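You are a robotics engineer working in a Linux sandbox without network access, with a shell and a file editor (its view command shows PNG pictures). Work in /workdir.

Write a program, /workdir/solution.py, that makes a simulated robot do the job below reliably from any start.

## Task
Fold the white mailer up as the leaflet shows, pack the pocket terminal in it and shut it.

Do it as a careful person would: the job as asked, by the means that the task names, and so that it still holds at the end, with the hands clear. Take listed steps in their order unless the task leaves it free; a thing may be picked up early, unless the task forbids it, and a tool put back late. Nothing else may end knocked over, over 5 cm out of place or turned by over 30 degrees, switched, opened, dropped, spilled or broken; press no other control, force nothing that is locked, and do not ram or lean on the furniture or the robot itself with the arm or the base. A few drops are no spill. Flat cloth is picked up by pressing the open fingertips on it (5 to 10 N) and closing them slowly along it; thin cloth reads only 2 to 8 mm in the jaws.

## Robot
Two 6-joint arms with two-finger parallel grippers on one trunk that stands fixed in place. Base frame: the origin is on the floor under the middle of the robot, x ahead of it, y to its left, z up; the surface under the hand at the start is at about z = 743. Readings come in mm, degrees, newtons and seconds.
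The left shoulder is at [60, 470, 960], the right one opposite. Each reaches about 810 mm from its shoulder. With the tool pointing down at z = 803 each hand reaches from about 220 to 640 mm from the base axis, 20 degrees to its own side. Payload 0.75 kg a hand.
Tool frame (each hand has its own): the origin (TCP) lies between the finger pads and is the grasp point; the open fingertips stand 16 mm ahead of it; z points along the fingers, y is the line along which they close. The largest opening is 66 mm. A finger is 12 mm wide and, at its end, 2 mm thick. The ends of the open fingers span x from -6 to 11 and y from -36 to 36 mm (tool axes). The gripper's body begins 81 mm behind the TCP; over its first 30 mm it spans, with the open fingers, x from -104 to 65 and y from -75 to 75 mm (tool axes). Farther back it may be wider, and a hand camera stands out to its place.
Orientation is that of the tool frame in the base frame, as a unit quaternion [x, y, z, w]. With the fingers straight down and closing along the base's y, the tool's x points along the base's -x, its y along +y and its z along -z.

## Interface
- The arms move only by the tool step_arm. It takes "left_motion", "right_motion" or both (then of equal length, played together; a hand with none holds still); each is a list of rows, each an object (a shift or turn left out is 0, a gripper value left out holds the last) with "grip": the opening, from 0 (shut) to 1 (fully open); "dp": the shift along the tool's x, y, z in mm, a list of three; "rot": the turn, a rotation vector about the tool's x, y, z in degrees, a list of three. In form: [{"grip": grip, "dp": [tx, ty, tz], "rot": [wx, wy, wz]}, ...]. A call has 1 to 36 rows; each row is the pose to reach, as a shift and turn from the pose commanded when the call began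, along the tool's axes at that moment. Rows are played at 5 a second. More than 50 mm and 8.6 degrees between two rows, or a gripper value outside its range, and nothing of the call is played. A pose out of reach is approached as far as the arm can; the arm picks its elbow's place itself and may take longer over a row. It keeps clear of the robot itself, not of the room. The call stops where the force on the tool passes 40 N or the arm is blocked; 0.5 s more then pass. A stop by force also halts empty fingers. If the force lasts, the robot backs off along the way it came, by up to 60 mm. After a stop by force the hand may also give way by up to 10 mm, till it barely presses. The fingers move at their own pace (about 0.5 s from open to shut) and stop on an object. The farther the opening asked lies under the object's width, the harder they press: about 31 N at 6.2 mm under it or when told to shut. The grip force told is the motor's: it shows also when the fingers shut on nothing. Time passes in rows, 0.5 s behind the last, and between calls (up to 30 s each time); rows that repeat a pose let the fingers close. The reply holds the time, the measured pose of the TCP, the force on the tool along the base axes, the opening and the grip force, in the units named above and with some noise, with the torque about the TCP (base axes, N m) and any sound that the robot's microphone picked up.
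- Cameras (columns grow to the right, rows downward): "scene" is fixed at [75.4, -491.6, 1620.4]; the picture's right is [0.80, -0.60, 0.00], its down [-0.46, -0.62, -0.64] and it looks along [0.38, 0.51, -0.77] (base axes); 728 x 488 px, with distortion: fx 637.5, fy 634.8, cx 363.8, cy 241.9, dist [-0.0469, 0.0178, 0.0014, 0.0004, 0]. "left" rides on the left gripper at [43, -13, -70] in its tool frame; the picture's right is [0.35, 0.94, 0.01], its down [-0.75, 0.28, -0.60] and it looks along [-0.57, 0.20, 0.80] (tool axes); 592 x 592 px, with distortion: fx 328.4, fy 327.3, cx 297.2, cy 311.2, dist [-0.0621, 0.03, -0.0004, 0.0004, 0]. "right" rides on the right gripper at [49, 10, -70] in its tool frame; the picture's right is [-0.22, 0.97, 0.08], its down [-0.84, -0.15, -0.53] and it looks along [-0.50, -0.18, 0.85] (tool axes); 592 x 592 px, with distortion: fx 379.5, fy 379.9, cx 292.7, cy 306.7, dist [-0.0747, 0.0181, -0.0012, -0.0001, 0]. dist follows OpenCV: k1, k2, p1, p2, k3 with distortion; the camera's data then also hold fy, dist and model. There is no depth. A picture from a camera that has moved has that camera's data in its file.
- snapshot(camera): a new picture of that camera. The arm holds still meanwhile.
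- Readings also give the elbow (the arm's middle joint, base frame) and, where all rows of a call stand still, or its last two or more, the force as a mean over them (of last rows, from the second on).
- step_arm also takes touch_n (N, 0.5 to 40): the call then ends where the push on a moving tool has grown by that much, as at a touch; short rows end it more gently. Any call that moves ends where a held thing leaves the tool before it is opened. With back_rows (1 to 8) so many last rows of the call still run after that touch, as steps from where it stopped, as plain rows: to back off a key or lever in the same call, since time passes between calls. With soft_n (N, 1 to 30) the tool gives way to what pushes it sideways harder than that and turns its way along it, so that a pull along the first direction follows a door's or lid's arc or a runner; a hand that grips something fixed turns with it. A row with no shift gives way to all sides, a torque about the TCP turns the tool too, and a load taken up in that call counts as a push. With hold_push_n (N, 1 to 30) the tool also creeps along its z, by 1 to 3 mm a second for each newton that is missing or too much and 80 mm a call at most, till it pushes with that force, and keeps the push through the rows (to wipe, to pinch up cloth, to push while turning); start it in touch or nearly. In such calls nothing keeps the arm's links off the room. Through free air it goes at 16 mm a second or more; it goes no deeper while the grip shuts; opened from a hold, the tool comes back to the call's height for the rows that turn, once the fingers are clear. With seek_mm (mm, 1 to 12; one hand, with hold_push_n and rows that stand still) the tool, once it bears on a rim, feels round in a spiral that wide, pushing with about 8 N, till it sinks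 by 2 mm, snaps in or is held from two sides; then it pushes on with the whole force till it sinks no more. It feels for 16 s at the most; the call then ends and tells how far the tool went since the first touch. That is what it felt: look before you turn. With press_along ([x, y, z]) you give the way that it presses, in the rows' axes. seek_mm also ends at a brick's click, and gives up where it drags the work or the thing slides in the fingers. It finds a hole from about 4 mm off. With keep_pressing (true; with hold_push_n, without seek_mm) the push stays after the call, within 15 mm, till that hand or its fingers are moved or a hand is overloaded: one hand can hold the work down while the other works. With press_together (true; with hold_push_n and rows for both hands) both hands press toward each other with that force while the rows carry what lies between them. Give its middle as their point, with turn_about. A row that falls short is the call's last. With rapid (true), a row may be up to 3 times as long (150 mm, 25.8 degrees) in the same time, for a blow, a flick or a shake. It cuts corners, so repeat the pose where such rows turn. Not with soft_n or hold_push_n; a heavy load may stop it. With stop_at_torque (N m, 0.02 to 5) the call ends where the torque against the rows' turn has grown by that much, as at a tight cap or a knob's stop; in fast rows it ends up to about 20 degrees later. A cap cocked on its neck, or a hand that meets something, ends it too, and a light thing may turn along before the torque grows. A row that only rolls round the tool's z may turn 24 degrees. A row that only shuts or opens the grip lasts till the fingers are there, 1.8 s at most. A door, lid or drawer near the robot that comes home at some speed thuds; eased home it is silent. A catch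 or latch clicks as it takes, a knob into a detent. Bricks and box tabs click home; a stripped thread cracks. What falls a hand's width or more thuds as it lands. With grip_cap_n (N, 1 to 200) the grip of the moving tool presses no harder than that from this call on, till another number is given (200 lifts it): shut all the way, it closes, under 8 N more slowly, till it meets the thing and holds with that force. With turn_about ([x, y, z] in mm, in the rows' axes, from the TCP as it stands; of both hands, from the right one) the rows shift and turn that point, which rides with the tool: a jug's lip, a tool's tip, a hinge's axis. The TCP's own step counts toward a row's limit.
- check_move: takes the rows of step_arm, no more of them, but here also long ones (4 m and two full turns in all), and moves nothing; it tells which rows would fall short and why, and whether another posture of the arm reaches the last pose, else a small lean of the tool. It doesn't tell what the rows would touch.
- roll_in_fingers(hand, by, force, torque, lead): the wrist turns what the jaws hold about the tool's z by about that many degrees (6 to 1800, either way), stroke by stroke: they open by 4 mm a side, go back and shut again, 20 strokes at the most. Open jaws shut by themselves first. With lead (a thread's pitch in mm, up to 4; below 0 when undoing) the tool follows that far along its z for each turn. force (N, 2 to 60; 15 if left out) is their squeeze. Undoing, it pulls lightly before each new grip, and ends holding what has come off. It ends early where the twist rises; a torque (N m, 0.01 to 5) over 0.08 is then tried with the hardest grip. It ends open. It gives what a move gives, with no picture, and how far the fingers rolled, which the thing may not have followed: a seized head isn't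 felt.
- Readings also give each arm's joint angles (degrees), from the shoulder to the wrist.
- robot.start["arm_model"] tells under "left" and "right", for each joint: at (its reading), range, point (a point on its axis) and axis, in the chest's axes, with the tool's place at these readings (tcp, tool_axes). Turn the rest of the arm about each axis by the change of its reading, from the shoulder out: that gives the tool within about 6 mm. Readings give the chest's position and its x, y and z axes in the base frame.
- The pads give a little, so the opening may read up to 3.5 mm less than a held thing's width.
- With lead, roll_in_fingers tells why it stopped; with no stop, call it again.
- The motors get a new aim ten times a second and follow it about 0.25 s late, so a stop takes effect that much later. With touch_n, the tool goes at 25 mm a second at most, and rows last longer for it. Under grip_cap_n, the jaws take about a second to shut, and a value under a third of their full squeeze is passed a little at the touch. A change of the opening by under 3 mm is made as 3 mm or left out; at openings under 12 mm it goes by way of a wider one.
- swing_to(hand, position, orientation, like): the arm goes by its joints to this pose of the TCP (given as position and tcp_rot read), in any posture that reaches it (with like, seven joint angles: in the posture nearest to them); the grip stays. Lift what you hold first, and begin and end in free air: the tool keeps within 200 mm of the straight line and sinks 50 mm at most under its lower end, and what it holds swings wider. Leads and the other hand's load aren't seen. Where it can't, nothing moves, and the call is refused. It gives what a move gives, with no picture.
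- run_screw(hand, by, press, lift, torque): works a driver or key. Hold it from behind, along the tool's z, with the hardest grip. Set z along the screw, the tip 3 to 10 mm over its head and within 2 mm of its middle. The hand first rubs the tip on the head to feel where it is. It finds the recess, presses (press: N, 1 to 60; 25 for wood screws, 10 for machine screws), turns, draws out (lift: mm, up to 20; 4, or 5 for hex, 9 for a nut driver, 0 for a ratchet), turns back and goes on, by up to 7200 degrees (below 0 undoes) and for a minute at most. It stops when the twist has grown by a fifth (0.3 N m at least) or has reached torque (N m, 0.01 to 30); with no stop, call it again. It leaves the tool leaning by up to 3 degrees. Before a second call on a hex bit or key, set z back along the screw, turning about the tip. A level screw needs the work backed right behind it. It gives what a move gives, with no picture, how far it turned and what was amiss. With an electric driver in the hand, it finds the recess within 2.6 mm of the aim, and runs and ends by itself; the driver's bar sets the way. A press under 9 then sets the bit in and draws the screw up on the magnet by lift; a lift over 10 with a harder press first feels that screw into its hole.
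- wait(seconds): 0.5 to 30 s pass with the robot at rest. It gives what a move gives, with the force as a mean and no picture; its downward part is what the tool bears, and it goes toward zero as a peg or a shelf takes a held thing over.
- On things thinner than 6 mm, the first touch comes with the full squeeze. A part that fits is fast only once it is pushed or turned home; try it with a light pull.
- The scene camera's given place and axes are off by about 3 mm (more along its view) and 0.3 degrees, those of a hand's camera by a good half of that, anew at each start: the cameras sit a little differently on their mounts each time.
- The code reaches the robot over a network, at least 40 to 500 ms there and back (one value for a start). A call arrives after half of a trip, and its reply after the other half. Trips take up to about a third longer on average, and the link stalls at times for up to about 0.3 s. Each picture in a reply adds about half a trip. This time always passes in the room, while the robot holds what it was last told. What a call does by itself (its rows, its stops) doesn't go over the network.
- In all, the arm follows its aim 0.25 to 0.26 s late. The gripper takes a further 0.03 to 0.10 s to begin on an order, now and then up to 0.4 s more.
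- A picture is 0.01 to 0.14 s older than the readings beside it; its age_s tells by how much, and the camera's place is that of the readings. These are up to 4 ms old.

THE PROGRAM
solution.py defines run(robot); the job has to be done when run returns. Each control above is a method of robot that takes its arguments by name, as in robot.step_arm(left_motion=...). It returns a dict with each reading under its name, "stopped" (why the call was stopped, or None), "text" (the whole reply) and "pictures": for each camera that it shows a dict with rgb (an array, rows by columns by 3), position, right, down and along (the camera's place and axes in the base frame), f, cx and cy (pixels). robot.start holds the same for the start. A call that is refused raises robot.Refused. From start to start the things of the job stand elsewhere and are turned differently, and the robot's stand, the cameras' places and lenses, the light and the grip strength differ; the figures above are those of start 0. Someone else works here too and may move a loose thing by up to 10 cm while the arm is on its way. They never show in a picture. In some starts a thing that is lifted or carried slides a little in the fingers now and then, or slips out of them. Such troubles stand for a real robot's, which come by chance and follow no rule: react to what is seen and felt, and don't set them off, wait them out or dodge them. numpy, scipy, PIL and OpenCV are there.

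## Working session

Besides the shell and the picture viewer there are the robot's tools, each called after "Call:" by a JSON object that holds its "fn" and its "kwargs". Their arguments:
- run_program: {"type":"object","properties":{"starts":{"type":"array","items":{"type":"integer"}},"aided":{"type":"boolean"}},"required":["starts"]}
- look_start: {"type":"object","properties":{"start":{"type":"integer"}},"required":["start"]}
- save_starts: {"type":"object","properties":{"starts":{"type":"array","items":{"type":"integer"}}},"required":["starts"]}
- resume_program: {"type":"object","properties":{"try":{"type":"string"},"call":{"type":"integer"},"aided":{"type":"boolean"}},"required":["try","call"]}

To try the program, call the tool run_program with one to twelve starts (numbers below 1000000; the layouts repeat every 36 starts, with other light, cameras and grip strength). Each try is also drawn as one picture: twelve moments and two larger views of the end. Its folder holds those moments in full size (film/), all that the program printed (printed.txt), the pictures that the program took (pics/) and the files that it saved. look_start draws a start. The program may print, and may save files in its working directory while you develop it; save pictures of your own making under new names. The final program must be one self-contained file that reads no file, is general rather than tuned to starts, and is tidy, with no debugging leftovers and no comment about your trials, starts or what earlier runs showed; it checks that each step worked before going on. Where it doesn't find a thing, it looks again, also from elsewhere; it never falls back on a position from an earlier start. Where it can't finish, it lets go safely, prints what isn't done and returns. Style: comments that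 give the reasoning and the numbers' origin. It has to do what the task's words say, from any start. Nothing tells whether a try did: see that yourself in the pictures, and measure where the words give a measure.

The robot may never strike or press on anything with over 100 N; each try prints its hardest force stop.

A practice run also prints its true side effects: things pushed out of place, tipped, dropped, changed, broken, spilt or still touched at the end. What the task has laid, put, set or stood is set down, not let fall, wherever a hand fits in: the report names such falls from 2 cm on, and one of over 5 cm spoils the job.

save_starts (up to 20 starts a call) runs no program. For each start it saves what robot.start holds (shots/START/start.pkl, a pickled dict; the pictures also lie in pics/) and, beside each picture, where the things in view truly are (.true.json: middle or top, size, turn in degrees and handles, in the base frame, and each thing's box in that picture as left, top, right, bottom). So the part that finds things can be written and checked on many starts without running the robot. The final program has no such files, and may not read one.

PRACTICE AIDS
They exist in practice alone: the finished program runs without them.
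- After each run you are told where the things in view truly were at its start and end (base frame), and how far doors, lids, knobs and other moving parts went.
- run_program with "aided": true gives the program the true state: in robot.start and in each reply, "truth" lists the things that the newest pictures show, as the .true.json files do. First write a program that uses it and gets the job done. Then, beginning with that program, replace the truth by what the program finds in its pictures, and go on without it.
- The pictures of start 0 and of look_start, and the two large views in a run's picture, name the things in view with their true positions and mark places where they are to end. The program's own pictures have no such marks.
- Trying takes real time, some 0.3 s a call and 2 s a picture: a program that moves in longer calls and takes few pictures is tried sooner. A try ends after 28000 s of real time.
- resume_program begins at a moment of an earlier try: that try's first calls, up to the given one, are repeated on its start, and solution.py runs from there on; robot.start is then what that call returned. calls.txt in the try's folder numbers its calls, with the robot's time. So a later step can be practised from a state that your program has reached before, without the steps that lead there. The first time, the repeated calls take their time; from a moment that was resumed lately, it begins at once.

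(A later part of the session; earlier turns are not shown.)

```bash
cd /workdir && cat src/e_hand.py
```

```text
# --------------------------------------------------------------------------- what a hand does

WALL_Y, WALL_HEIGHT = 56., 53.  # the long walls' creases, and the lid's crease above the table
EAR_X, WING_X, LID_DEPTH = 93.4, 87.6, 109.6  # the creases of the ears, the wings and the flap
UP, OUT, IN = vec(0, 0, 1), vec(1, 0, 0), vec(-1, 0, 0)
TO_FRONT, TO_BACK = vec(0, -1, 0), vec(0, 1, 0)


def crease_force(angle, lever, rest=0.):
    """The push that holds a long crease: 3.5 N mm a degree, and it keeps 55 % of its deepest fold."""
    return 3.5 * np.clip(angle - rest, 0, .45 * angle + 5) / lever


def wall_axes(end, angle):
    """The directions up along a long wall, and square to it towards the inside."""
    return vec(0, end * cos(angle), sin(angle)), vec(0, -end * sin(angle), cos(angle))


class Hand:
    """One hand's moves, in the mailer's frame as the right hand makes them; the left mirrors them.

    Each move begins with a swing to a place beside the mailer and, unless it holds something, ends
    at one. The leans keep the gripper's body off the standing panels and the table.
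    """

    def __init__(self, side, job):
        self.side, self.job = side, job
        self.rig, self.arm, self.mailer = job.rig, job.rig.arms[side], job.mailer
        self.rise = 0.  # how much higher this hand feels the table than the cameras see it

    def aim(self, at, wrist, camera, opening=OPEN, finger=None, force=(0, 0, 0), rows=1):
        """`wrist` and `camera` are the directions in which these stand from the fingertips.

        With `finger`, `at` is meant for the pad of the finger that stands in that direction.
        """
        mirror = vec(self.side, 1, 1)
        z, camera = -unit(wrist) * mirror, camera * mirror
        x = unit(camera - (camera @ z) * z)
        y, at = np.cross(z, x), vec(*at) * mirror
        if finger is not None:
            at -= y * np.sign(y @ (finger * mirror)) * opening / 2
        frame = self.mailer.frame @ shift(0, 0, self.rise)
        return Aim(frame @ pose(np.array([x, y, z]).T, at), opening,
                   frame[:3, :3] @ (force * mirror), rows)

    def poke(self, at, tilt, towards, roll, force=(0, 0, 0), rows=2):
        """An aim for shut fingers; the camera is underneath, then rolled about the fingers."""
        wrist = lean(tilt, towards)
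        return self.aim(at, wrist, rot(*wrist * roll) @ lean(tilt + 90, towards), 0, None, force, rows)

    def beside(self, aim, x=0., y=0., z=0., **changes):
        return moved(aim, *self.mailer.frame[:3, :3] @ vec(x * self.side, y, z), **changes)

    def with_mailer_at(self, place, aim):
        """The aim as it would be if the mailer lay at another place."""
        motion = planar(*place, self.mailer.table) @ inverse(self.mailer.frame)
        return aim._replace(pose=motion @ aim.pose, force=motion[:3, :3] @ aim.force)

    def tip(self):
        """Where the fingertips are, by the arm's readings."""
        return apply(inverse(self.mailer.frame), self.arm.tip()[:3, 3]) * (self.side, 1, 1)

    def move(self, *aims):
        self.rig.move(self.arm, aims)

    def follow(self, aims, rest):
        """Play aims one by one and make up for what the soft arm misses; then play the rest."""
        extra, most = np.zeros(3), vec(15, 15, 4)
        for aim in aims:
            self.move(aim._replace(pose=shift(*extra) @ aim.pose))
            extra = np.clip(extra + .7 * (aim.pose - self.arm.tip())[:3, 3], -most, most)
        self.move(*[aim._replace(pose=shift(*extra) @ aim.pose) for aim in rest])

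    def check_pinch(self):
        if self.arm.width < .4:  # the jaws read 1 mm on the card
            raise Setback(f'the {self.arm.name} hand has missed the card')

    def swing(self, *aims):
        """Go by the joints to the first aim, in a posture that also serves for the others."""
        arm = self.arm
        q = arm.posture(aims)
        if q is None:
            raise Setback(f'a place is out of the {arm.name} arm\'s reach')
        gaps = [self.job.headroom(arm.hull(row)) for row in np.linspace(arm.planned, q, 12)]
        if min(gaps) >= min(gaps[0], gaps[-1], 40) - 10:
            with suppress(Refusal):
                return self.rig.turn_joints(arm, q)
        self.rig.park(arm)  # on the direct way the hand would dip, so turn it aloft
        self.rig.turn_joints(arm, np.r_[arm.PARKED, q[3:]])
        self.rig.turn_joints(arm, q)

    def perform(self, *parts, pause=0.):
        """Swing to the first aim and play the rest, resting between the parts."""
        self.swing(*[aim for part in parts for aim in part])
        jaws_ready = abs(parts[0][0].opening - self.arm.aim.opening) < 25
        self.move(parts[0][0]._replace(rows=0 if jaws_ready else 3), *parts[0][1:])
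        for part in parts[1:]:
            self.rig.call('wait', seconds=pause)
            self.move(*part)

    def view(self, target, wrist=lean(20), camera=OUT, distance=210.):
        """A picture of a point of the table (base frame), from as near as the arm reaches."""
        aim = self.with_mailer_at((*target[:2], WORK_YAW), self.aim((0, 0, 0), wrist, camera))
        # The clear part of the picture is centred 24 degrees off the fingers, away from the camera.
        aim = aim._replace(pose=aim.pose @ shift(.44 * distance - 5, 0, -distance))
        for _ in range(15):
            if self.arm.posture([aim], margin=8) is None:
                aim = moved(aim, *40 * unit((350, -300 * self.side) - aim.pose[:2, 3]))
        if abs(difference(self.arm.aim.pose, aim.pose)).max() > 8:
            self.swing(aim)
        if self.arm.aim.opening < OPEN:
            self.move(aim._replace(rows=3))
        return self.rig.picture(self.arm)

    def withdraw(self):
        """Let go and back out along the fingers, then upwards, as far as the arm can."""
        here = moved(self.arm.aim, rows=3)
        if self.job.headroom(self.arm.hull(self.arm.q)) > 40:
            return
        ajar = here._replace(opening=min(OPEN, max(self.arm.width + 8, 24)))
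        back = ajar._replace(pose=shift(0, 0, 15) @ here.pose @ shift(0, 0, -60),
                             opening=max(ajar.opening, 45))
        for aim in (ajar, back, self.beside(back, 50, 0, 50), self.beside(back, 120, 0, 90)):
            try:
                self.move(aim)
            except Setback as setback:
                print(f'while the {self.arm.name} hand withdrew, {setback}')

    # ---- moving and holding the mailer

    def push(self, push, places):
        """Slide the flat blank through the places, with shut fingertips on the table at its rim."""
        point, inward = push.point * (self.side, 1, 1), push.inward * (self.side, 1, 1)
        for tilt, camera in product((0, 12, 22, 32), (-inward, inward)):  # the fingertips trail
            def at(gap, z, force=0., rows=1):
                return self.aim(point - (gap + 5) * inward + (z + 5 * sin(tilt)) * UP,
                                cos(tilt) * UP + sin(tilt) * inward, camera, 0, None, -force * UP, rows)

            sliding = [self.with_mailer_at(place, at(0, 0, 3)) for place in places]
            route = [at(9, 110), at(9, 15, rows=4), at(9, 0, 3, 3), *sliding,
                     *[self.with_mailer_at(places[-1], aim)
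                       for aim in (at(6, 0, rows=2), at(10, 15), at(10, 110))]]
            if self.arm.posture(route) is not None and self.arm.can_slide(
                    self.arm.joints(route[2].pose), (sliding[0].pose - at(0, 0).pose)[:3, 3]):
                return self.perform(route)
        raise Setback(f'the {self.arm.name} arm has no posture for the push')

    def hold_down(self, x, y, force, opening, wrist):
        """Press lightly first, then add what the reading lacks: the joints' friction adds up to 8 N."""
        press = self.aim((x, y, 4.5), wrist, wrist - UP, opening, force=-10 * UP, rows=3)
        self.perform([self.beside(press, max(0, 170 - x), 0, 110), moved(press, z=60),
                      moved(press, z=12), moved(press, rows=2), press])
        self.move(press._replace(force=-np.clip(10 + force - self.arm.force[2], 10, force) * UP))

    def hold_floor(self):
        """Press on the floor hard enough that the other hand's 16 N on an ear don't shift it."""
        self.hold_down(30, max(0, 272 - self.mailer.place[0]), 22, 30, lean(20))

    def hold_behind_front_wall(self):
        """Press nearly in line with the push on the front wall, so that it can't turn the mailer."""
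        self.hold_down(16, 28, 18, 20, lean(31, -10))

    def hold_side_flap(self, force):
        """Press on the flat inner wall; the spread fingers keep the mailer from turning."""
        self.hold_down(162, 0, force, OPEN, lean(25))

    def lift_off(self):
        here = self.arm.aim
        self.move(moved(here, z=10, rows=2), moved(here, z=65),
                  self.beside(here, 190 - self.tip()[0], 0, 110))

    def at_front_wall(self, angle, up, opening, rows=1):
        return self.aim(vec(42, -WALL_Y, 1) + up * wall_axes(FRONT, angle)[0], lean(35), IN, opening,
                        rows=rows)

    def grip_front_wall(self):
        """Take the front wall from above, which also stands it upright."""
        at, angle = self.at_front_wall, self.mailer.fold['wall', FRONT]
        wide = 30 + abs(90 - angle) / 2
        over = moved(at(angle, 36, wide), z=36)
        self.perform([self.beside(over, 140, 0, 60), over, at(angle, 28, wide, 3),
                      at((angle + 90) / 2, 26, 22), at(90, 26, 12), at(90, 26, 0, 3)])
        self.check_pinch()

    def release_front_wall(self):
        """Follow the wall as it springs back, or it would push the light mailer away."""
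        at, angle = self.at_front_wall, min(self.mailer.fold['wall', FRONT] + 4, 88)
        wide = 35 + (90 - angle) / 2
        over = moved(at(angle, 36, wide), z=36)
        self.move(at(89, 26, 12), at((angle + 90) / 2, 26, 22, 2), at(angle, 28, wide, 2), over,
                  self.beside(over, 140, 0, 70, opening=OPEN))
        self.mailer.fold['wall', FRONT] = angle

    def carry_mailer(self, place):
        """Bring the gripped mailer to a place, just clear of the table."""
        here, there = self.arm.aim, self.with_mailer_at(place, self.arm.aim)
        step = abs(difference(self.mailer.frame, planar(*place, self.mailer.table)))
        if step[2] > 2.5 or step.max() > 7:
            self.move(moved(here, z=5), moved(there, z=5, rows=6), moved(there, rows=2))
            self.mailer.place = vec(*place)

    # ---- the long walls and their ears

    def lift_ear(self, end):
        """Bend a flat ear up by its edge: pushed with 16 N, the edge sticks to the pad."""
        def at(x, z, force=(0, 0, 0), rows=1):
            return self.aim((x, 76 * end, z), lean(6), TO_FRONT, finger=OUT, force=force, rows=rows)

        edge = EAR_X + 52
        self.perform([at(190, 120), at(edge + 7, 15), at(edge + 7, 0, (0, 0, -7), 5)])
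        # The pad has to be right on the table to meet the thin edge; in touch it reads 0.7 mm.
        self.rise = np.clip(self.rise + (self.arm.tip() - self.arm.aim.pose)[2, 3] - .7, -5, 5)
        self.move(at(edge + 7, 0, (0, 0, -4), 2), at(edge, 0, (-16, 0, -4), 3),
                  at(edge, 0, (-16, 0, 4), 5),
                  *[at(EAR_X + 52 * cos(a), 52 * sin(a), (-13 * cos(a), 0, -6.5 * sin(a)))
                    for a in (30, 48)], at(150, 45, rows=2), at(190, 110))

    def at_wall(self, end, x, angle, slope, sweep, opening=OPEN, up=38., rows=2):
        """The lower pad under a wall; the hand slopes out of the wall's plane and sweeps in it."""
        along, inward = wall_axes(end, angle)
        wrist = cos(slope) * (cos(sweep) * OUT + sin(sweep) * along) + sin(slope) * inward
        force = crease_force(angle, up) * (inward + IN / 2) if opening else -4 * UP
        return self.aim(vec(x, WALL_Y * end, 1) + up * along, wrist,
                        (sin(sweep) * OUT - cos(sweep) * along) * end, opening, -inward, force, rows)

    def raise_wall(self, end, holder, place):
        """Slide a finger under the lifted ear, lever the wall up, pinch it and fold it over.

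        A fingertip that rubs forward on the table jams, and one that lifts the ear over 5 mm from
        its crease only folds the ear. So it goes in aloft, and slides down the ear to the crease.
        """
        at = partial(self.at_wall, end)
        levering = {BACK: ((84, 17, 34, 4), (82, 30, 28, 10), (80, 45, 18, 18), (80, 60, 0, 29)),
                    FRONT: ((84, 17, 38, 3), (80, 30, 35, 10), (78, 45, 28, 20), (78, 60, 17, 32),
                            (78, 76, 0, 45))}[end]
        x, angle, *grip = levering[-1]
        if self.mailer.fold['wall', end] < 35:
            route = [moved(at(190, 0, 40, 0, up=24), z=80), moved(at(158, 0, 40, 0, up=24), z=15),
                     moved(at(155, 0, 40, 0, up=24), z=4.5, rows=3),
                     moved(at(138, 0, 40, 0, up=27), z=4.5, rows=2),
                     moved(at(112, 0, 40, 0, up=41), z=6, rows=3, force=UP),
                     moved(at(96, 0, 40, 0, up=41), z=5, rows=3),
                     moved(at(87, 0, 40, 0, up=41), rows=5, force=-2 * UP),
                     at(85, 5, 39, 0, up=41, rows=4)]
        else:  # there is room under the wall already
            route = [moved(at(190, *levering[0][1:]), z=80), moved(at(165, *levering[0][1:]))]
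        route += [*[at(*row, rows=3) for row in levering],
                  *[at(x, angle, *grip, opening, rows=1) for opening in (55, 44, 33, 22, 12)],
                  at(x, angle, *grip, 0, rows=3)]
        # Beyond 116 degrees the pinching finger would meet the floor.
        folding = [at(x, 116, *grip, 0, rows=10), at(x, max(angle, 66), *grip, 0, rows=6)]
        self.swing(*route, *folding)
        self.move(*route)
        self.check_pinch()
        holder.lift_off()
        self.move(*folding)
        self.carry_mailer(place)
        ajar = moved(self.arm.aim, opening=50, rows=3)
        self.move(ajar, self.beside(ajar, 85, 0, 20), self.beside(ajar, 130, 0, 80, opening=OPEN))

    def crease_front_wall(self, deepest):
        """Push the raised wall far over with the outer pad of open jaws, and ease it back."""
        rest = np.clip(self.mailer.fold['wall', FRONT], 40, 85)

        def at(angle, gap=0., rows=2):
            along, inward = wall_axes(FRONT, angle)
            return self.aim(vec(40, -WALL_Y, 1) + 38 * along - (2 + gap) * inward, lean(35), IN, 34,
                            TO_FRONT, crease_force(angle, 38, rest) * inward * (gap == 0), rows)

        # The pad rises more than the wall's edge does, or friction would hold the edge down.
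        astride = moved(at(90, 52 * cos(rest) + 8), z=52 * sin(rest) - 58, rows=2)
        clear = moved(at(90, 14), z=35)
        self.perform([self.beside(astride, 130, 0, 100), moved(astride, z=45), astride,
                      *map(at, np.linspace(90, deepest, 7))],
                     [*map(at, (135, 120, 105)), at(90, 2), at(90, 14, 4), clear,
                      self.beside(clear, 130, 0, 70, opening=OPEN)], pause=2)

    def crease_back_wall(self, deepest):
        """Push the raised wall far over from behind the lid, and ease it back."""
        rest = max(self.mailer.fold['wall', BACK], 40)
        # By the wall's angle: the fingertips' x and height on the wall, and the hand's lean and
        # azimuth. They keep the hand behind the lid and within the arm's reach.
        table = np.array(((45, 118, 54, 65, 27), (70, 85, 68, 62, 36), (90, 70, 73, 59, 41),
                          (125, 70, 66, 50, 45), (160, 70, 64, 40, 50)))

        def at(angle, gap=0.):
            along, inward = wall_axes(BACK, angle)
            x, up, *posture = (np.interp(angle, table[:, 0], column) for column in table.T[1:])
            return self.poke(vec(x, WALL_Y, 0) + up * along - (3 + gap) * inward, *posture, -30,
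                             crease_force(angle, up, rest) * inward * (gap == 0))

        before, after = at(min(rest, 75), 15), at(80, 16)
        self.perform([self.beside(before, 120, 0, 70), self.beside(before, 80, 0, 20), before,
                      *map(at, np.linspace(rest, deepest, 9)[1:])],
                     [at(130), at(115), at(100), at(88, 5), after, self.beside(after, 90, 0, 20),
                      self.beside(after, 150, 0, 80, opening=OPEN)], pause=3)

    @staticmethod
    def behind_ear(end, angle, radius, gap, z):
        """A point outside of an upright wall's ear, and the push that holds the ear there."""
        along, inward = vec(cos(angle), -end * sin(angle), 0), vec(-sin(angle), -end * cos(angle), 0)
        return (vec(EAR_X, WALL_Y * end, z) + radius * along - gap * inward,
                crease_force(angle, radius) / 2 * inward)  # its crease is half as stiff as a long one

    def fold_back_ear(self, deepest):
        """Sweep the ear round its crease; the last push is low, so that it doesn't unfold the wall."""
        def at(angle, gap=4.):
            z, tilt = (np.interp(angle, (40, 100), ends) for ends in ((30, 17), (55, 48)))
            point, force = self.behind_ear(BACK, angle, 38, gap, z)
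            return self.poke(point + 3 * TO_BACK, tilt, -25, 90, force * (gap == 4))

        # Come square onto the ear from well outside: fingers that meet its edge end-on jam there.
        self.perform([self.beside(at(0, 42), 100, 0, 80), self.beside(at(0, 42), 40, 0, 5), at(0, 42),
                      *map(at, np.linspace(0, deepest, 9))],
                     [at(125), at(100), at(80), at(70, 10), self.beside(at(70, 10), 50, 0, 20),
                      self.beside(at(70, 10), 110, 0, 90)], pause=3)

    def at_front_ear(self, angle, gap=12.):
        """Upright fingers beside a front ear; they are 12 mm thick at the height of its top."""
        point, force = self.behind_ear(FRONT, angle, 34, gap, 28)
        return self.aim(point, lean(12), IN, 0, None, force * (gap == 12), 2)

    def straighten_front_ear(self, deepest):
        at = self.at_front_ear
        before = at(self.mailer.fold['ear', self.side, FRONT], -25)
        self.perform([self.beside(before, 40, 0, 110), moved(before, z=40), before, at(0, -12),
                      at(deepest, -12), at(0, -20), self.beside(at(0, -20), 40, 0, 110)])

    def fold_front_ear(self, deepest):
        at = self.at_front_ear
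        before, after = at(-25, 25), at(80, 22)  # creasing the wall has bent its ears back
        self.perform([self.beside(before, 40, 0, 110), moved(before, z=40), before,
                      *map(at, np.linspace(-25, deepest, 11))],
                     [at(130), at(105), at(85), after, self.beside(after, 50, 0, 110)], pause=2)

    # ---- the side walls

    def raise_side(self, holder):
        """The holder tips the mailer by its front wall, so that fingers get under the side flap."""
        def at(x, z, rows=2):
            return self.aim((x, -8, z), lean(50), TO_FRONT, 0, rows=rows)

        route = [at(250, 110), at(224, 22), at(184, 22, 3), at(168, 48), at(140, 70), at(110, 82),
                 at(85, 85), at(145, 72, 8), at(220, 120)]
        level = holder.arm.aim._replace(rows=4)
        pivot = self.mailer.frame @ shift(-95.8 * self.side, 0, 0)
        self.swing(*route)
        self.move(route[1])
        holder.move(level._replace(
            pose=pivot @ pose(rot(y=-10 * self.side)) @ inverse(pivot) @ level.pose))
        self.move(*route[2:4])
        holder.move(level)
        self.move(*route[4:])

    def at_side(self, x, z, tilt, opening, rows=1, force=(0, 0, 0)):
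        return self.aim((x, -8, z), lean(tilt) + .1 * TO_FRONT, TO_BACK, opening, IN, force, rows)

    def roll_side(self):
        """Sweep the inner wall over the ears with the inner finger, while the outer one backs it up."""
        at = self.at_side

        def sweep(a):
            x, tilt = 91 - 38 * cos(a), np.interp(a, (-10, 20, 45, 75), (22, 20, 12, 2))
            span = 96 - x + np.interp(a, (-50, -25, -5), (14, 10, 0))
            return at(x, 53.5 - 38 * sin(a), tilt, span / cos(tilt), force=-3 * UP * (a > -20))

        def behind(a, back=0.):
            return self.aim(vec(96 + 44 * cos(a), -8, 44 * sin(a)) + back * lean(20),
                            lean(20) + .1 * TO_FRONT, TO_BACK, OPEN, OUT, rows=2)

        outer, top, inner = (self.mailer.fold[part, self.side] for part in ('outer', 'top', 'inner'))
        if top + inner < 45:  # the back of the inner finger stands the straight flap up
            route = [at(215, 120, 8, 24), at(210, 45, 8, 24, 2), at(185, 45, 8, 24, 2),
                     at(155, 68, 10, 24, 2), at(110, 86, 15, 24, 3), at(85, 90, 22, 24, 2),
                     *map(sweep, range(-50, 76, 10))]
        else:  # it is half rolled already: take it between the jaws
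            first = max(outer - 14, 7)
            route = [behind(first, 130), behind(first, 40), *map(behind, np.linspace(first, 87, 5)),
                     *map(sweep, range(-20, 76, 10))]
        self.perform(route)
        if self.tip()[2] > 32:
            raise Setback('something blocks the inner wall')

    def pinching_side(self, tilt, opening=0., rows=5):
        return self.at_side(EAR_X - 17.5 * sin(tilt) - opening / 2, 16, tilt, opening, rows)

    def rock_side(self):
        """Pinch the double wall and lean in: that shears the inner wall down into its slots."""
        self.move(self.pinching_side(5))
        if self.arm.width > 7:  # the tabs are stuck on the floor, and leaning out lifts them
            self.move(self.pinching_side(12))
        self.move(self.pinching_side(-17))
        # Open before leaning back, or the shear would pull the tabs out again.
        self.move(self.arm.aim._replace(opening=16, rows=3), self.pinching_side(5, 16, 3))

    def release_side(self):
        self.move(self.at_side(72, 30, 5, 40, 2), self.at_side(64, 100, 6, OPEN),
                  self.at_side(170, 130, 6, OPEN))

    # ---- the lid

    @staticmethod
    def lid_point(angle, x, up, inward, wall=90.):
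        """A point by the lid, which leans forward by `angle`; `wall` is the back wall's angle."""
        along, normal = wall_axes(BACK, 90 + angle)
        return vec(x, WALL_Y, 0) + WALL_HEIGHT * wall_axes(BACK, wall)[0] + up * along + inward * normal

    def at_lid(self, angle, tilt, x, up, inward, opening, rows=1, wall=90., force=(0, 0, 0)):
        """The jaws astride the lid's plane, with the front pad `inward` of it."""
        along, normal = wall_axes(BACK, 90 + angle)
        return self.aim(self.lid_point(angle, x, up, inward, wall), cos(tilt) * along + sin(tilt) * OUT,
                        IN, opening, normal, force, rows)

    def bend_lid_back(self, deepest):
        def at(angle, rows, force=0.):
            return self.aim(self.lid_point(angle, 60, 60, 3), lean(45, -25), IN, 0, None,
                            -force * wall_axes(BACK, 90 + angle)[1], rows)

        self.perform([self.beside(at(25, 1), 130, 0, 50), at(25, 1), at(0, 2, 1),
                      *[at(deepest * share / 3, 2, 2) for share in (1, 2, 3)], at(deepest * .4, 10),
                      at(10, 1), self.beside(at(10, 1), 130, 0, 60)])

    def pinch_lid(self, upright, force=(0, 0, 0)):
        """Take the lid by its side and stand it up, on a back wall that is then upright too."""
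        def at(angle, wall, opening, rows=1, x=68, up=42, force=(0, 0, 0)):
            return self.at_lid(angle, 62, x, up, opening / 2, opening, rows, wall, force)

        wall = self.mailer.fold['wall', BACK]
        now = (self.mailer.fold['lid'] + wall - 90, wall)
        self.perform([at(*now, 40, x=190, up=90), at(*now, 40, x=150, up=70), at(*now, 40, 3),
                      at(*now, 20), at(*now, 0, 3),
                      *[at(*angles, 0, 3, force=force) for angles in np.linspace(now, (upright, 90), 4)]])
        self.check_pinch()
        self.mailer.fold.update({'lid': upright, ('wall', BACK): 90.})

    def hold_back_wall(self):
        """Pull the wall to 92 degrees, where its ears meet the floor, and ease it back to 87."""
        self.pinch_lid(0, force=(0, -1.2, -10))
        holding = self.arm.aim
        self.move(holding._replace(force=self.mailer.frame[:3, :3] @ (0, -6, -15), rows=4))
        goal = self.tip()[1] + WALL_HEIGHT * sin(5)
        self.move(self.beside(holding, 0, goal - WALL_Y, force=holding.force, rows=3))
        for _ in range(5):
            if abs(goal - self.tip()[1]) > 1:
                self.ease_back(.7 * (goal - self.tip()[1]))

    def ease_back(self, y):
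        self.move(self.beside(self.arm.aim, 0, y, force=self.arm.aim.force, rows=2))

    def release_lid(self, upright):
        at = partial(self.at_lid, upright, 62)
        self.move(at(68, 42, 22, 44, 3), at(160, 80, 22, 44), at(200, 110, 22, 44))

    def fold_flap(self, upright, deepest):
        """Sweep the tuck flap round its crease, with the outside of the front finger."""
        at = partial(self.at_lid, upright, 30)

        def sweep(a, rows=1):
            return at(30, LID_DEPTH + 36 * cos(a), 36 * sin(a), 44, rows)

        self.perform([at(150, 210, -16, 44), at(90, 200, -16, 44), at(30, 146, -16, 44, 2),
                      *map(sweep, np.linspace(0, deepest, 9)), sweep(90, 2), sweep(70, 2),
                      sweep(45, 2), at(120, 190, 20, 44, 2), at(190, 180, 20, 44)])

    def at_flap(self, radius, opening, rows=1):
        lid, flap = self.mailer.fold['lid'], self.mailer.fold['flap']
        along, normal = wall_axes(BACK, 90 + lid + flap)
        return self.aim(self.lid_point(lid, 25, LID_DEPTH, 0) + radius * along,
                        cos(45) * along + sin(45) * OUT, OUT, opening, rows=rows)

    def grip_flap(self):
        """Hold the lid by its folded flap, which leaves both wings free."""
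        at = self.at_flap
        self.perform([self.beside(at(90, OPEN), 150), at(75, OPEN), at(22, OPEN, 3), at(22, 30),
                      at(22, 0, 3)])
        self.check_pinch()

    def release_flap(self):
        at = self.at_flap
        self.move(at(22, 50, 3), at(75, 50, 2), self.beside(at(90, OPEN), 150))

    def fold_wing(self):
        """Sweep a wing round its crease and pinch it flat on the lid; it springs back to square."""
        at = partial(self.at_lid, self.mailer.fold['lid'], 66)

        def sweep(a):
            return at(WING_X + 33 * cos(a), 60, 33 * sin(a), 44 if a < 100 else 40 * sin(a), 2)

        self.perform([at(200, 110, -16, 44), at(WING_X + 33, 60, -16, 44, 2),
                      *map(sweep, range(0, 181, 18)), *map(sweep, (160, 140, 120)),
                      at(68, 60, 42, 48, 2), at(72, 60, 56, OPEN, 2), at(125, 80, 56, OPEN, 3),
                      at(220, 140, 56, OPEN)])

    def crease_lid(self):
        """Press the lid nearly shut from behind, so that it comes to rest half open."""
        def at(angle, force=0.):
            return self.aim(self.lid_point(angle, 25, 85, -3), lean(40, 35), UP, 0, None,
                            force * wall_axes(BACK, 90 + angle)[1])

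        behind = at(min(self.mailer.fold['lid'], 0) - 15)
        self.perform([self.beside(behind, 160, 0, 60), behind, *[at(a, 1.3) for a in range(-5, 86, 10)],
                      *map(at, range(75, 20, -10)), self.beside(at(25), 160, 0, 60)])

    def behind_back_wall(self, gap, rows=2):
        return self.aim((35, WALL_Y + gap, 44), lean(52, 36), UP, 0, rows=rows)

    def back_up(self):
        """Stand the fingertips behind the back wall, since the mailer slides under 2 N."""
        at = self.behind_back_wall
        self.perform([self.beside(at(24), 170, 0, 100), self.beside(at(24), 60, 0, 10), at(19),
                      at(4, 3)])

    def leave_back(self):
        self.move(self.behind_back_wall(19), self.beside(self.behind_back_wall(24), 170, 0, 100))

    def tuck_in(self):
        """Bend the flap in with the front finger while the rear one lowers the lid; press it home.

        At 115 degrees the flap's edge passes 12 mm behind the wall, and as far from the terminal.
        """
        rest = self.mailer.fold['lid'], self.mailer.fold['flap']

        def wrist(lid):  # the hand turns with the lid, so that the fingertips don't have to slide
            return lean(15) + sin(max(lid - 58, 0)) * TO_FRONT

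        def on_flap(lid, flap):
            inward = wall_axes(BACK, 90 + lid + flap)[1]
            point = self.lid_point(lid, 0, LID_DEPTH + 28 * cos(flap), 28 * sin(flap)) - inward
            return self.aim(point, wrist(lid), IN, 51, TO_FRONT,
                            .45 * crease_force(flap, 28, rest[1]) * inward, 3)

        def on_lid(lid, turn, down):
            return self.aim(self.lid_point(lid, 0, 55, -2), wrist(turn), IN, OPEN, TO_BACK,
                            -down * UP, 3)

        above = moved(on_flap(*rest), z=30)
        path = ((56, 65), (58, 85), (58, 100), (58, 110), (58, 115), (63, 115), (69, 115), (75, 112))
        tucking = [*[on_flap(*angles) for angles in path], on_lid(77, 72, 3), on_lid(84, 64, 5),
                   on_lid(90, 58, 8)]
        leaving = [on_lid(91, 58, 14), on_lid(90, 58, 0), moved(on_lid(90, 58, 0), z=20, rows=4),
                   self.beside(on_lid(90, 58, 0), 170, 0, 115)]
        self.swing(self.beside(above, 170, 0, 20), above, *tucking, *leaving)
        self.move(above, on_flap(*rest))
        self.follow(tucking, leaving)

    # ---- the terminal

    def at_terminal(self, place, style, z, opening, rows=1, back=0.):
        """The jaws across the terminal's width; a style is which way round, its pitch and its roll."""
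        way, pitch, roll = style
        turn = rot(z=way) @ rot(180 + roll) @ rot(y=pitch)
        return Aim(planar(*place, self.mailer.table + z) @ pose(turn) @ shift(0, 0, -back), opening,
                   np.zeros(3), rows)
```

```bash
cd /workdir && cat src/f_job.py
```

```text
# ----------------------------------------------------------------------------------- the job

NOMINAL_TABLE = 740.  # only a first guess; the height is measured on the blank
# Leans and camera sides like those of the work, so that the calibration holds where it is needed.
SURVEY_POSTURES = ((lean(45, -20), TO_FRONT), (lean(40, -10), UP), (lean(20), OUT))
WORK_POSTURES = ((lean(8), TO_FRONT), (lean(50, 35), UP), (lean(15), IN), *SURVEY_POSTURES)
# The hand may lean along the terminal freely, but across it only till a finger nears the table.
GRASP_STYLES = sorted(product((0, 180), (0, 15, 30, 42), (0, -12, 12)),
                      key=lambda style: style[1] + 3 * abs(style[2]))
GRASP_HEIGHT = 14.  # half the terminal's height
LIFT = 30.  # clears the small parts on the table
LID_UPRIGHT = 5.  # the lid's angle while its flap is folded


class Unfinished(Exception):
    """A step has failed in all its attempts."""


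class Job:
    def __init__(self, robot):
        self.rig = Rig(robot)
        self.mailer = Mailer((0, 0, WORK_YAW), NOMINAL_TABLE)  # not seen yet
        self.hands = {side: Hand(side, self) for side in SIDES}
        self.room = self.work_place = self.terminal = None
        self.sightings = []

    def headroom(self, points):
        """Roughly how near points come to the table, the platform, the mailer or other things."""
        height = points[:, 2] - self.mailer.table
        card = apply(self.mailer.frame, folded(self.mailer.panel_frames(), FACE, FACE_PANEL))
        gaps = [height, np.maximum(points[:, 0] - PLATFORM_FRONT, points[:, 2] - PLATFORM_TOP),
                KDTree(card).query(points)[0]]
        if self.room:  # the only tall thing nearby is the leaflet, and it leans back by 35 degrees
            gaps.append(self.room.clearance(points) + .7 * height)
        return np.min(gaps)

    def attempt(self, goal, step, attempts=6):
        """Repeat step(attempt) till it reports success; after a setback the hands let go first."""
        for attempt in range(attempts):
            try:
                if step(attempt):
                    return
            except Setback as setback:
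                print(f'{goal}: {setback}')
                self.withdraw()
        raise Unfinished(goal)

    def withdraw(self):
        """The hand at work goes first, while the other one still holds the mailer."""
        for hand in sorted(self.hands.values(), key=lambda hand: hand.arm is not self.rig.last_moved):
            hand.withdraw()

    # ---- looking

    def overviews(self):
        """Views that together cover the table within reach."""
        for hand in self.hands.values():
            self.rig.park(hand.arm)
        yield self.rig.picture(self.rig.stand)
        for side, y in product((RIGHT, LEFT), (100, 330)):
            yield self.hands[side].view((440, -side * y), UP, TO_FRONT, 280)

    def calibrate_on_blank(self, postures):
        """Look at the flat blank in several postures, and fit the arms, the blank and the table."""
        mailer, views, sightings = self.mailer, [], []
        for side in (RIGHT, LEFT):
            self.rig.park(self.hands[-side].arm)
            views += [self.hands[side].view(apply(mailer.frame, FACE.mean(0)), *posture)
                      for posture in postures]
        self.rig.park(self.hands[LEFT].arm)
        views.append(self.rig.picture(self.rig.stand))
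        for view in views:
            _, place = spot_blank(view, mailer.table, mailer.place[2] + np.arange(-12, 13, 4))
            camera = inverse(planar(*place, mailer.table)) @ view.camera()
            sightings.append(sight_blank(view, camera, rest=len(self.sightings)))
        sightings = list(filter(None, sightings))
        if len(sightings) < len(views) / 2:
            raise Setback('the blank does not show clearly')
        mailer.place, mailer.table = calibrate([*self.rig.arms.values(), self.rig.stand],
                                               self.sightings + sightings, mailer.table)
        self.sightings += sightings
        return views

    def survey(self, _):
        """Find the blank, the terminal and the bare table, and choose where to fold."""
        mailer, views = self.mailer, list(self.overviews())
        score, mailer.place = max((spot_blank(view, mailer.table) for view in views), key=itemgetter(0))
        if score < .4:
            raise Setback('the blank is not in sight')
        more_views = self.calibrate_on_blank(SURVEY_POSTURES)
        self.find_terminal(views[1:] + more_views)
        self.room = Room(views + more_views, mailer, self.terminal)
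        self.work_place = self.room.work_place()
        return True

    def find_terminal(self, views):
        for view in views:
            score, place = spot_terminal(view, self.mailer.table)
            if score > .62:  # other things reach 0.5 at most
                self.terminal = place
                return
        raise Setback('the terminal is not in sight')

    def look(self, expected=None):
        """Measure the mailer's place and folds; `expected` names the folds that may have changed."""
        for _ in range(2):
            before = self.mailer.place.copy()
            middle = apply(self.mailer.frame, (0, 15, 0))
            views = [hand.view(middle) for hand in self.hands.values()]
            found = track(self.mailer, views + [self.rig.picture(self.rig.stand)], expected or {})
            if found and np.linalg.norm((self.mailer.place - before)[:2]) < 40:
                return views
            if not found:
                track(self.mailer, list(self.overviews()), expected or {})
        raise Setback('the mailer does not show clearly')

    # ---- making room

    def choose_grasp(self, routes):
        """The hand and the most upright grasp that can carry the terminal along one of the routes."""
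        for style, side in product(GRASP_STYLES, (RIGHT, LEFT)):
            hand = self.hands[side]
            pick = [hand.at_terminal(self.terminal, style, GRASP_HEIGHT, OPEN, back=back)
                    for back in (130, 0)]
            if hand.arm.posture(pick, margin=6) is not None:
                for route in routes(side):
                    aims = pick + [hand.at_terminal(place, style, z, 0) for place, z in route]
                    if hand.arm.posture(aims, margin=6) is not None:
                        return hand, style, route, aims
        raise Setback('the terminal is out of reach')

    def carry_terminal(self, routes):
        """Pick the terminal up and set it down; routes(side) yields lists of places and heights."""
        self.find_terminal(self.overviews())
        hand, style, route, aims = self.choose_grasp(routes)
        self.rig.park(self.hands[-hand.side].arm)

        def at(place, z, opening, rows=1, back=0.):
            return hand.at_terminal(place, style, z, opening, rows, back)

        def holding():
            return abs(hand.arm.width - TERMINAL[1]) < 5

        def check_grip():
            if not holding():
                raise Setback('the terminal is not in the jaws')

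        def set_down(place, z):
            hand.move(at(place, z - 2, 0, 4), at(place, z, 63, 3), at(place, z + 25, 63, 4))

        # The jaws clear the terminal by 4 mm a side, so look again from right above it.
        hand.swing(*aims)
        for _ in range(2):
            hand.move(at(self.terminal, GRASP_HEIGHT, OPEN, 2, 95))
            self.find_terminal([self.rig.picture(hand.arm)])
        hand.move(*[at(self.terminal, GRASP_HEIGHT, OPEN, 3, back) for back in (60, 25, 0)],
                  at(self.terminal, GRASP_HEIGHT, 0, 4))
        check_grip()
        *way, (place, height) = [(self.terminal, GRASP_HEIGHT + LIFT), *route]
        try:
            hand.move(*[at(*stop, 0, 3) for stop in way])
            check_grip()
            hand.move(at(place, height + 15, 0, 3))
        except Setback:
            if holding():
                hand.move(moved(hand.arm.aim, z=30), at(*way[0], 0))
                set_down(self.terminal, GRASP_HEIGHT)
            raise
        set_down(place, height)
        hand.move(*[at(stop, max(z, 95), OPEN) for stop, z in way[:1:-1]], moved(at(*way[1], OPEN), z=100))
        self.terminal = place

    def park_terminal(self, _):
        places = self.room.parking_places(self.terminal, self.mailer, self.work_place)

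        def routes(side):
            own = [place for place in places if place[1] * side < 0]
            return ([(place + (0, 0, turn), GRASP_HEIGHT + lift) for lift in (LIFT, 0)]
                    for place, turn in product(own[:30], (0, 180)))

        if places:
            self.carry_terminal(routes)
            self.find_terminal(self.overviews())
            self.look()
        return not self.room.parking_places(self.terminal, self.mailer, self.work_place)

    def push_blank(self, failed, _):
        """Make one push; `failed` lists the pushes that went wrong since the blank last moved."""
        if failed:
            self.look()
        before = self.mailer.place
        if off_line(before) > 12:
            shoulders = np.array([arm.shoulder for arm in self.rig.arms.values()])
            side, push, places = plan_push(self.room, before, self.terminal, shoulders, failed)
            failed.append(push)
            self.rig.park(self.hands[-side].arm)
            self.hands[side].push(push, places)
            self.mailer.place = places[-1]
            self.look()
            if abs(self.mailer.place - before).max() > 5:
                failed.clear()
        return off_line(self.mailer.place) <= 12

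    def line_up_blank(self):
        self.attempt('bringing the blank between the hands', partial(self.push_blank, []), 14)

    # ---- folding

    def fold(self, goal, moves, angles, clicks=0):
        """Make moves(attempt) till a look shows them done; `angles` maps panels to (usual, least)."""
        def step(attempt):
            if attempt:
                self.look(usual)
            if not (attempt and reached()):
                self.fetch_mailer(vec(14, 14, 4.5) / (2 if attempt else 1))
                moves(attempt)
                self.look(usual)
            return reached()

        def reached():
            return self.rig.clicks >= clicks and all(
                (self.mailer.fold[name] - least) * np.sign(angle) >= 0
                for name, (angle, least) in angles.items())

        clicks += self.rig.clicks
        usual = {name: angle for name, (angle, _) in angles.items()}
        self.attempt(goal, step)

    def grip(self, side):
        """The hand that holds the mailer by its front wall, at the work place."""
        hand = self.hands[side]
        hand.grip_front_wall()
        hand.carry_mailer(self.work_place)
        return hand

    def fetch_mailer(self, tolerance):
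        """Bring the mailer back if it has strayed, by whatever part of it can be got at."""
        stray, fold = self.mailer.place - self.work_place, self.mailer.fold
        if np.all(abs(stray) < tolerance) or max(fold['wing', side] for side in SIDES) > 30:
            return  # folded wings are in the way of a grip
        if fold['wall', FRONT] >= 35:
            self.grip(LEFT if stray[1] > 0 else RIGHT).release_front_wall()
            self.look()
        elif fold['wall', BACK] >= 35:
            self.raise_wall(BACK)
            self.look()
        else:
            self.line_up_blank()

    def raise_wall(self, end, attempt=0):
        side = end if attempt % 3 == 2 else -end  # this hand reaches better; the other has a fresh ear
        worker, holder = self.hands[side], self.hands[-side]
        holder.hold_floor()
        if max(self.mailer.fold['ear', side, end], self.mailer.fold['wall', end]) < 15:
            worker.lift_ear(end)
        worker.raise_wall(end, holder, self.work_place)

    def straighten_front_ear(self, side, attempt):
        """An ear that points inwards would prop the front wall up on the side flap."""
        holder = self.grip(-side)
        self.hands[side].straighten_front_ear(-25 - 8 * attempt)
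        holder.release_front_wall()

    def crease_front_wall(self, attempt):
        self.hands[RIGHT].hold_behind_front_wall()
        self.hands[LEFT].crease_front_wall(152 + 4 * attempt)
        self.hands[RIGHT].lift_off()

    def crease_back_wall(self, attempt):
        self.hands[RIGHT].hold_side_flap(28)  # the lid sweeps over the whole floor
        self.hands[LEFT].crease_back_wall(146 + 4 * attempt)
        self.hands[RIGHT].lift_off()

    def fold_back_ear(self, side, attempt):
        self.hands[-side].hold_side_flap(22)
        self.hands[side].fold_back_ear(158 + 4 * attempt)
        self.hands[-side].lift_off()

    def fold_front_ear(self, side, attempt):
        holder = self.grip(-side)  # else the push tips the wall inwards, and the ear digs in
        self.hands[side].fold_front_ear(158 + 4 * attempt)
        holder.release_front_wall()

    def raise_side(self, side, _):
        holder = self.grip(-side)
        self.hands[side].raise_side(holder)
        holder.release_front_wall()

    def lock_first_side(self, _):
        """Both long walls have to stand at 83 to 90 degrees, or they or their ears are in the way.

        The front wall stays so when it is let go gently; the back wall is held by the lid.
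        """
        if self.mailer.fold['wall', FRONT] < 83:
            self.grip(LEFT).release_front_wall()
            self.look()
        holder = self.hands[LEFT]
        holder.hold_back_wall()
        self.lock_side(RIGHT, partial(holder.ease_back, -3))
        holder.release_lid(0)

    def lock_second_side(self, _):
        holder = self.grip(RIGHT)
        self.lock_side(LEFT, lambda: None)
        holder.release_front_wall()

    def lock_side(self, side, readjust):
        """Rock the rolled wall till both its tabs have clicked; readjust() changes the hold."""
        hand, both = self.hands[side], self.rig.clicks + 2
        hand.roll_side()
        for _ in range(4):
            hand.rock_side()
            if self.rig.clicks >= both:
                break
            readjust()
        hand.release_side()

    def open_lid(self, attempt):
        holder = self.grip(RIGHT)
        self.hands[LEFT].bend_lid_back(-65 - 5 * attempt)
        holder.release_front_wall()

    def pack(self, attempt):
        def routes(side):  # in from the side and in front of the lid, 25 mm above the walls
            x, y, _ = apply(inverse(self.mailer.frame), self.terminal)
            first = (230 * side, -30, GRASP_HEIGHT + LIFT) if abs(x) > 190 else (x, y, 90)
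            stops = (first, (200 * side, -30, 90), (0, -15, 90), (0, 0, 85), (0, 0, GRASP_HEIGHT + CARD))
            return ([(place_of(self.mailer.frame @ planar(*at, turn)), z) for *at, z in stops]
                    for turn in (0, 180) if x * side > 0)

        def packed():
            self.find_terminal(chain(self.look(), self.overviews()))
            corners = placed(self.terminal, grid((-1, 1), (-1, 1)).reshape(-1, 3) * TERMINAL / 2)
            return outside(NAMES.index('floor'), apply(inverse(self.mailer.frame), corners)).max() < 3

        if attempt and packed():
            return True
        self.carry_terminal(routes)
        return packed()

    def fold_flap(self, attempt):
        self.hands[LEFT].pinch_lid(LID_UPRIGHT)
        # A flap folded further would no longer press on the front wall, which keeps the lid shut.
        self.hands[RIGHT].fold_flap(LID_UPRIGHT, 115 + 5 * attempt)
        self.hands[LEFT].release_lid(LID_UPRIGHT)

    def fold_wing(self, side, _):
        self.hands[-side].grip_flap()
        self.hands[side].fold_wing()
        self.hands[-side].release_flap()

    def shut(self, _):
        self.hands[LEFT].back_up()
        self.hands[RIGHT].tuck_in()
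        self.hands[LEFT].leave_back()

    def do(self):
        self.attempt('finding the mailer and the terminal', self.survey)
        self.attempt('putting the terminal aside', self.park_terminal)
        self.line_up_blank()
        self.attempt('measuring the blank', lambda _: self.calibrate_on_blank(WORK_POSTURES))
        for end in (BACK, FRONT):
            self.fold('raising the long walls', partial(self.raise_wall, end),
                      {('wall', end): (55, 35), **{('ear', side, end): (1, -45) for side in SIDES}})
        lifted = max(SIDES, key=lambda side: self.mailer.fold['ear', side, FRONT])
        self.fold('straightening the lifted ear', partial(self.straighten_front_ear, lifted),
                  {('ear', lifted, FRONT): (-6, 4), ('wall', FRONT): (60, 35)})
        self.fold('standing the front wall upright', self.crease_front_wall, {('wall', FRONT): (87, 84)})
        self.fold('standing the back wall upright', self.crease_back_wall, {('wall', BACK): (81, 75)})
        for (end, fold_ear), side in product(((BACK, self.fold_back_ear), (FRONT, self.fold_front_ear)),
                                             SIDES):
            self.fold('folding the ears in', partial(fold_ear, side), {('ear', side, end): (88, 80)})
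        for side in SIDES:
            self.fold('raising the side walls', partial(self.raise_side, side),
                      {('outer', side): (44, 33)})
        for side, lock_side in ((RIGHT, self.lock_first_side), (LEFT, self.lock_second_side)):
            self.fold('locking the side walls', lock_side,
                      {('outer', side): (90, 83), ('top', side): (90, 0), ('inner', side): (90, 0)},
                      clicks=2)
            self.mailer.lock(side)
        self.fold('making way for the terminal', self.open_lid, {'lid': (-28, -21)})
        self.attempt('packing the terminal', self.pack)
        self.fold('folding the tuck flap', self.fold_flap, {'flap': (58, 42)})
        for side in SIDES:
            self.fold('folding the wings in', partial(self.fold_wing, side), {('wing', side): (90, 83)})
        self.fold('lowering the lid', lambda _: self.hands[LEFT].crease_lid(), {'lid': (40, 28)})
        self.fold('shutting the lid', self.shut, {'lid': (90, 85), 'flap': (90, 70)})


def run(robot):
    job = Job(robot)
    try:
        job.do()
        print('Done: the terminal is in the folded mailer, and its lid is shut.')
    except Unfinished as goal:
        job.withdraw()
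        print(f'Not done: {goal}, and all that comes after it.')
```

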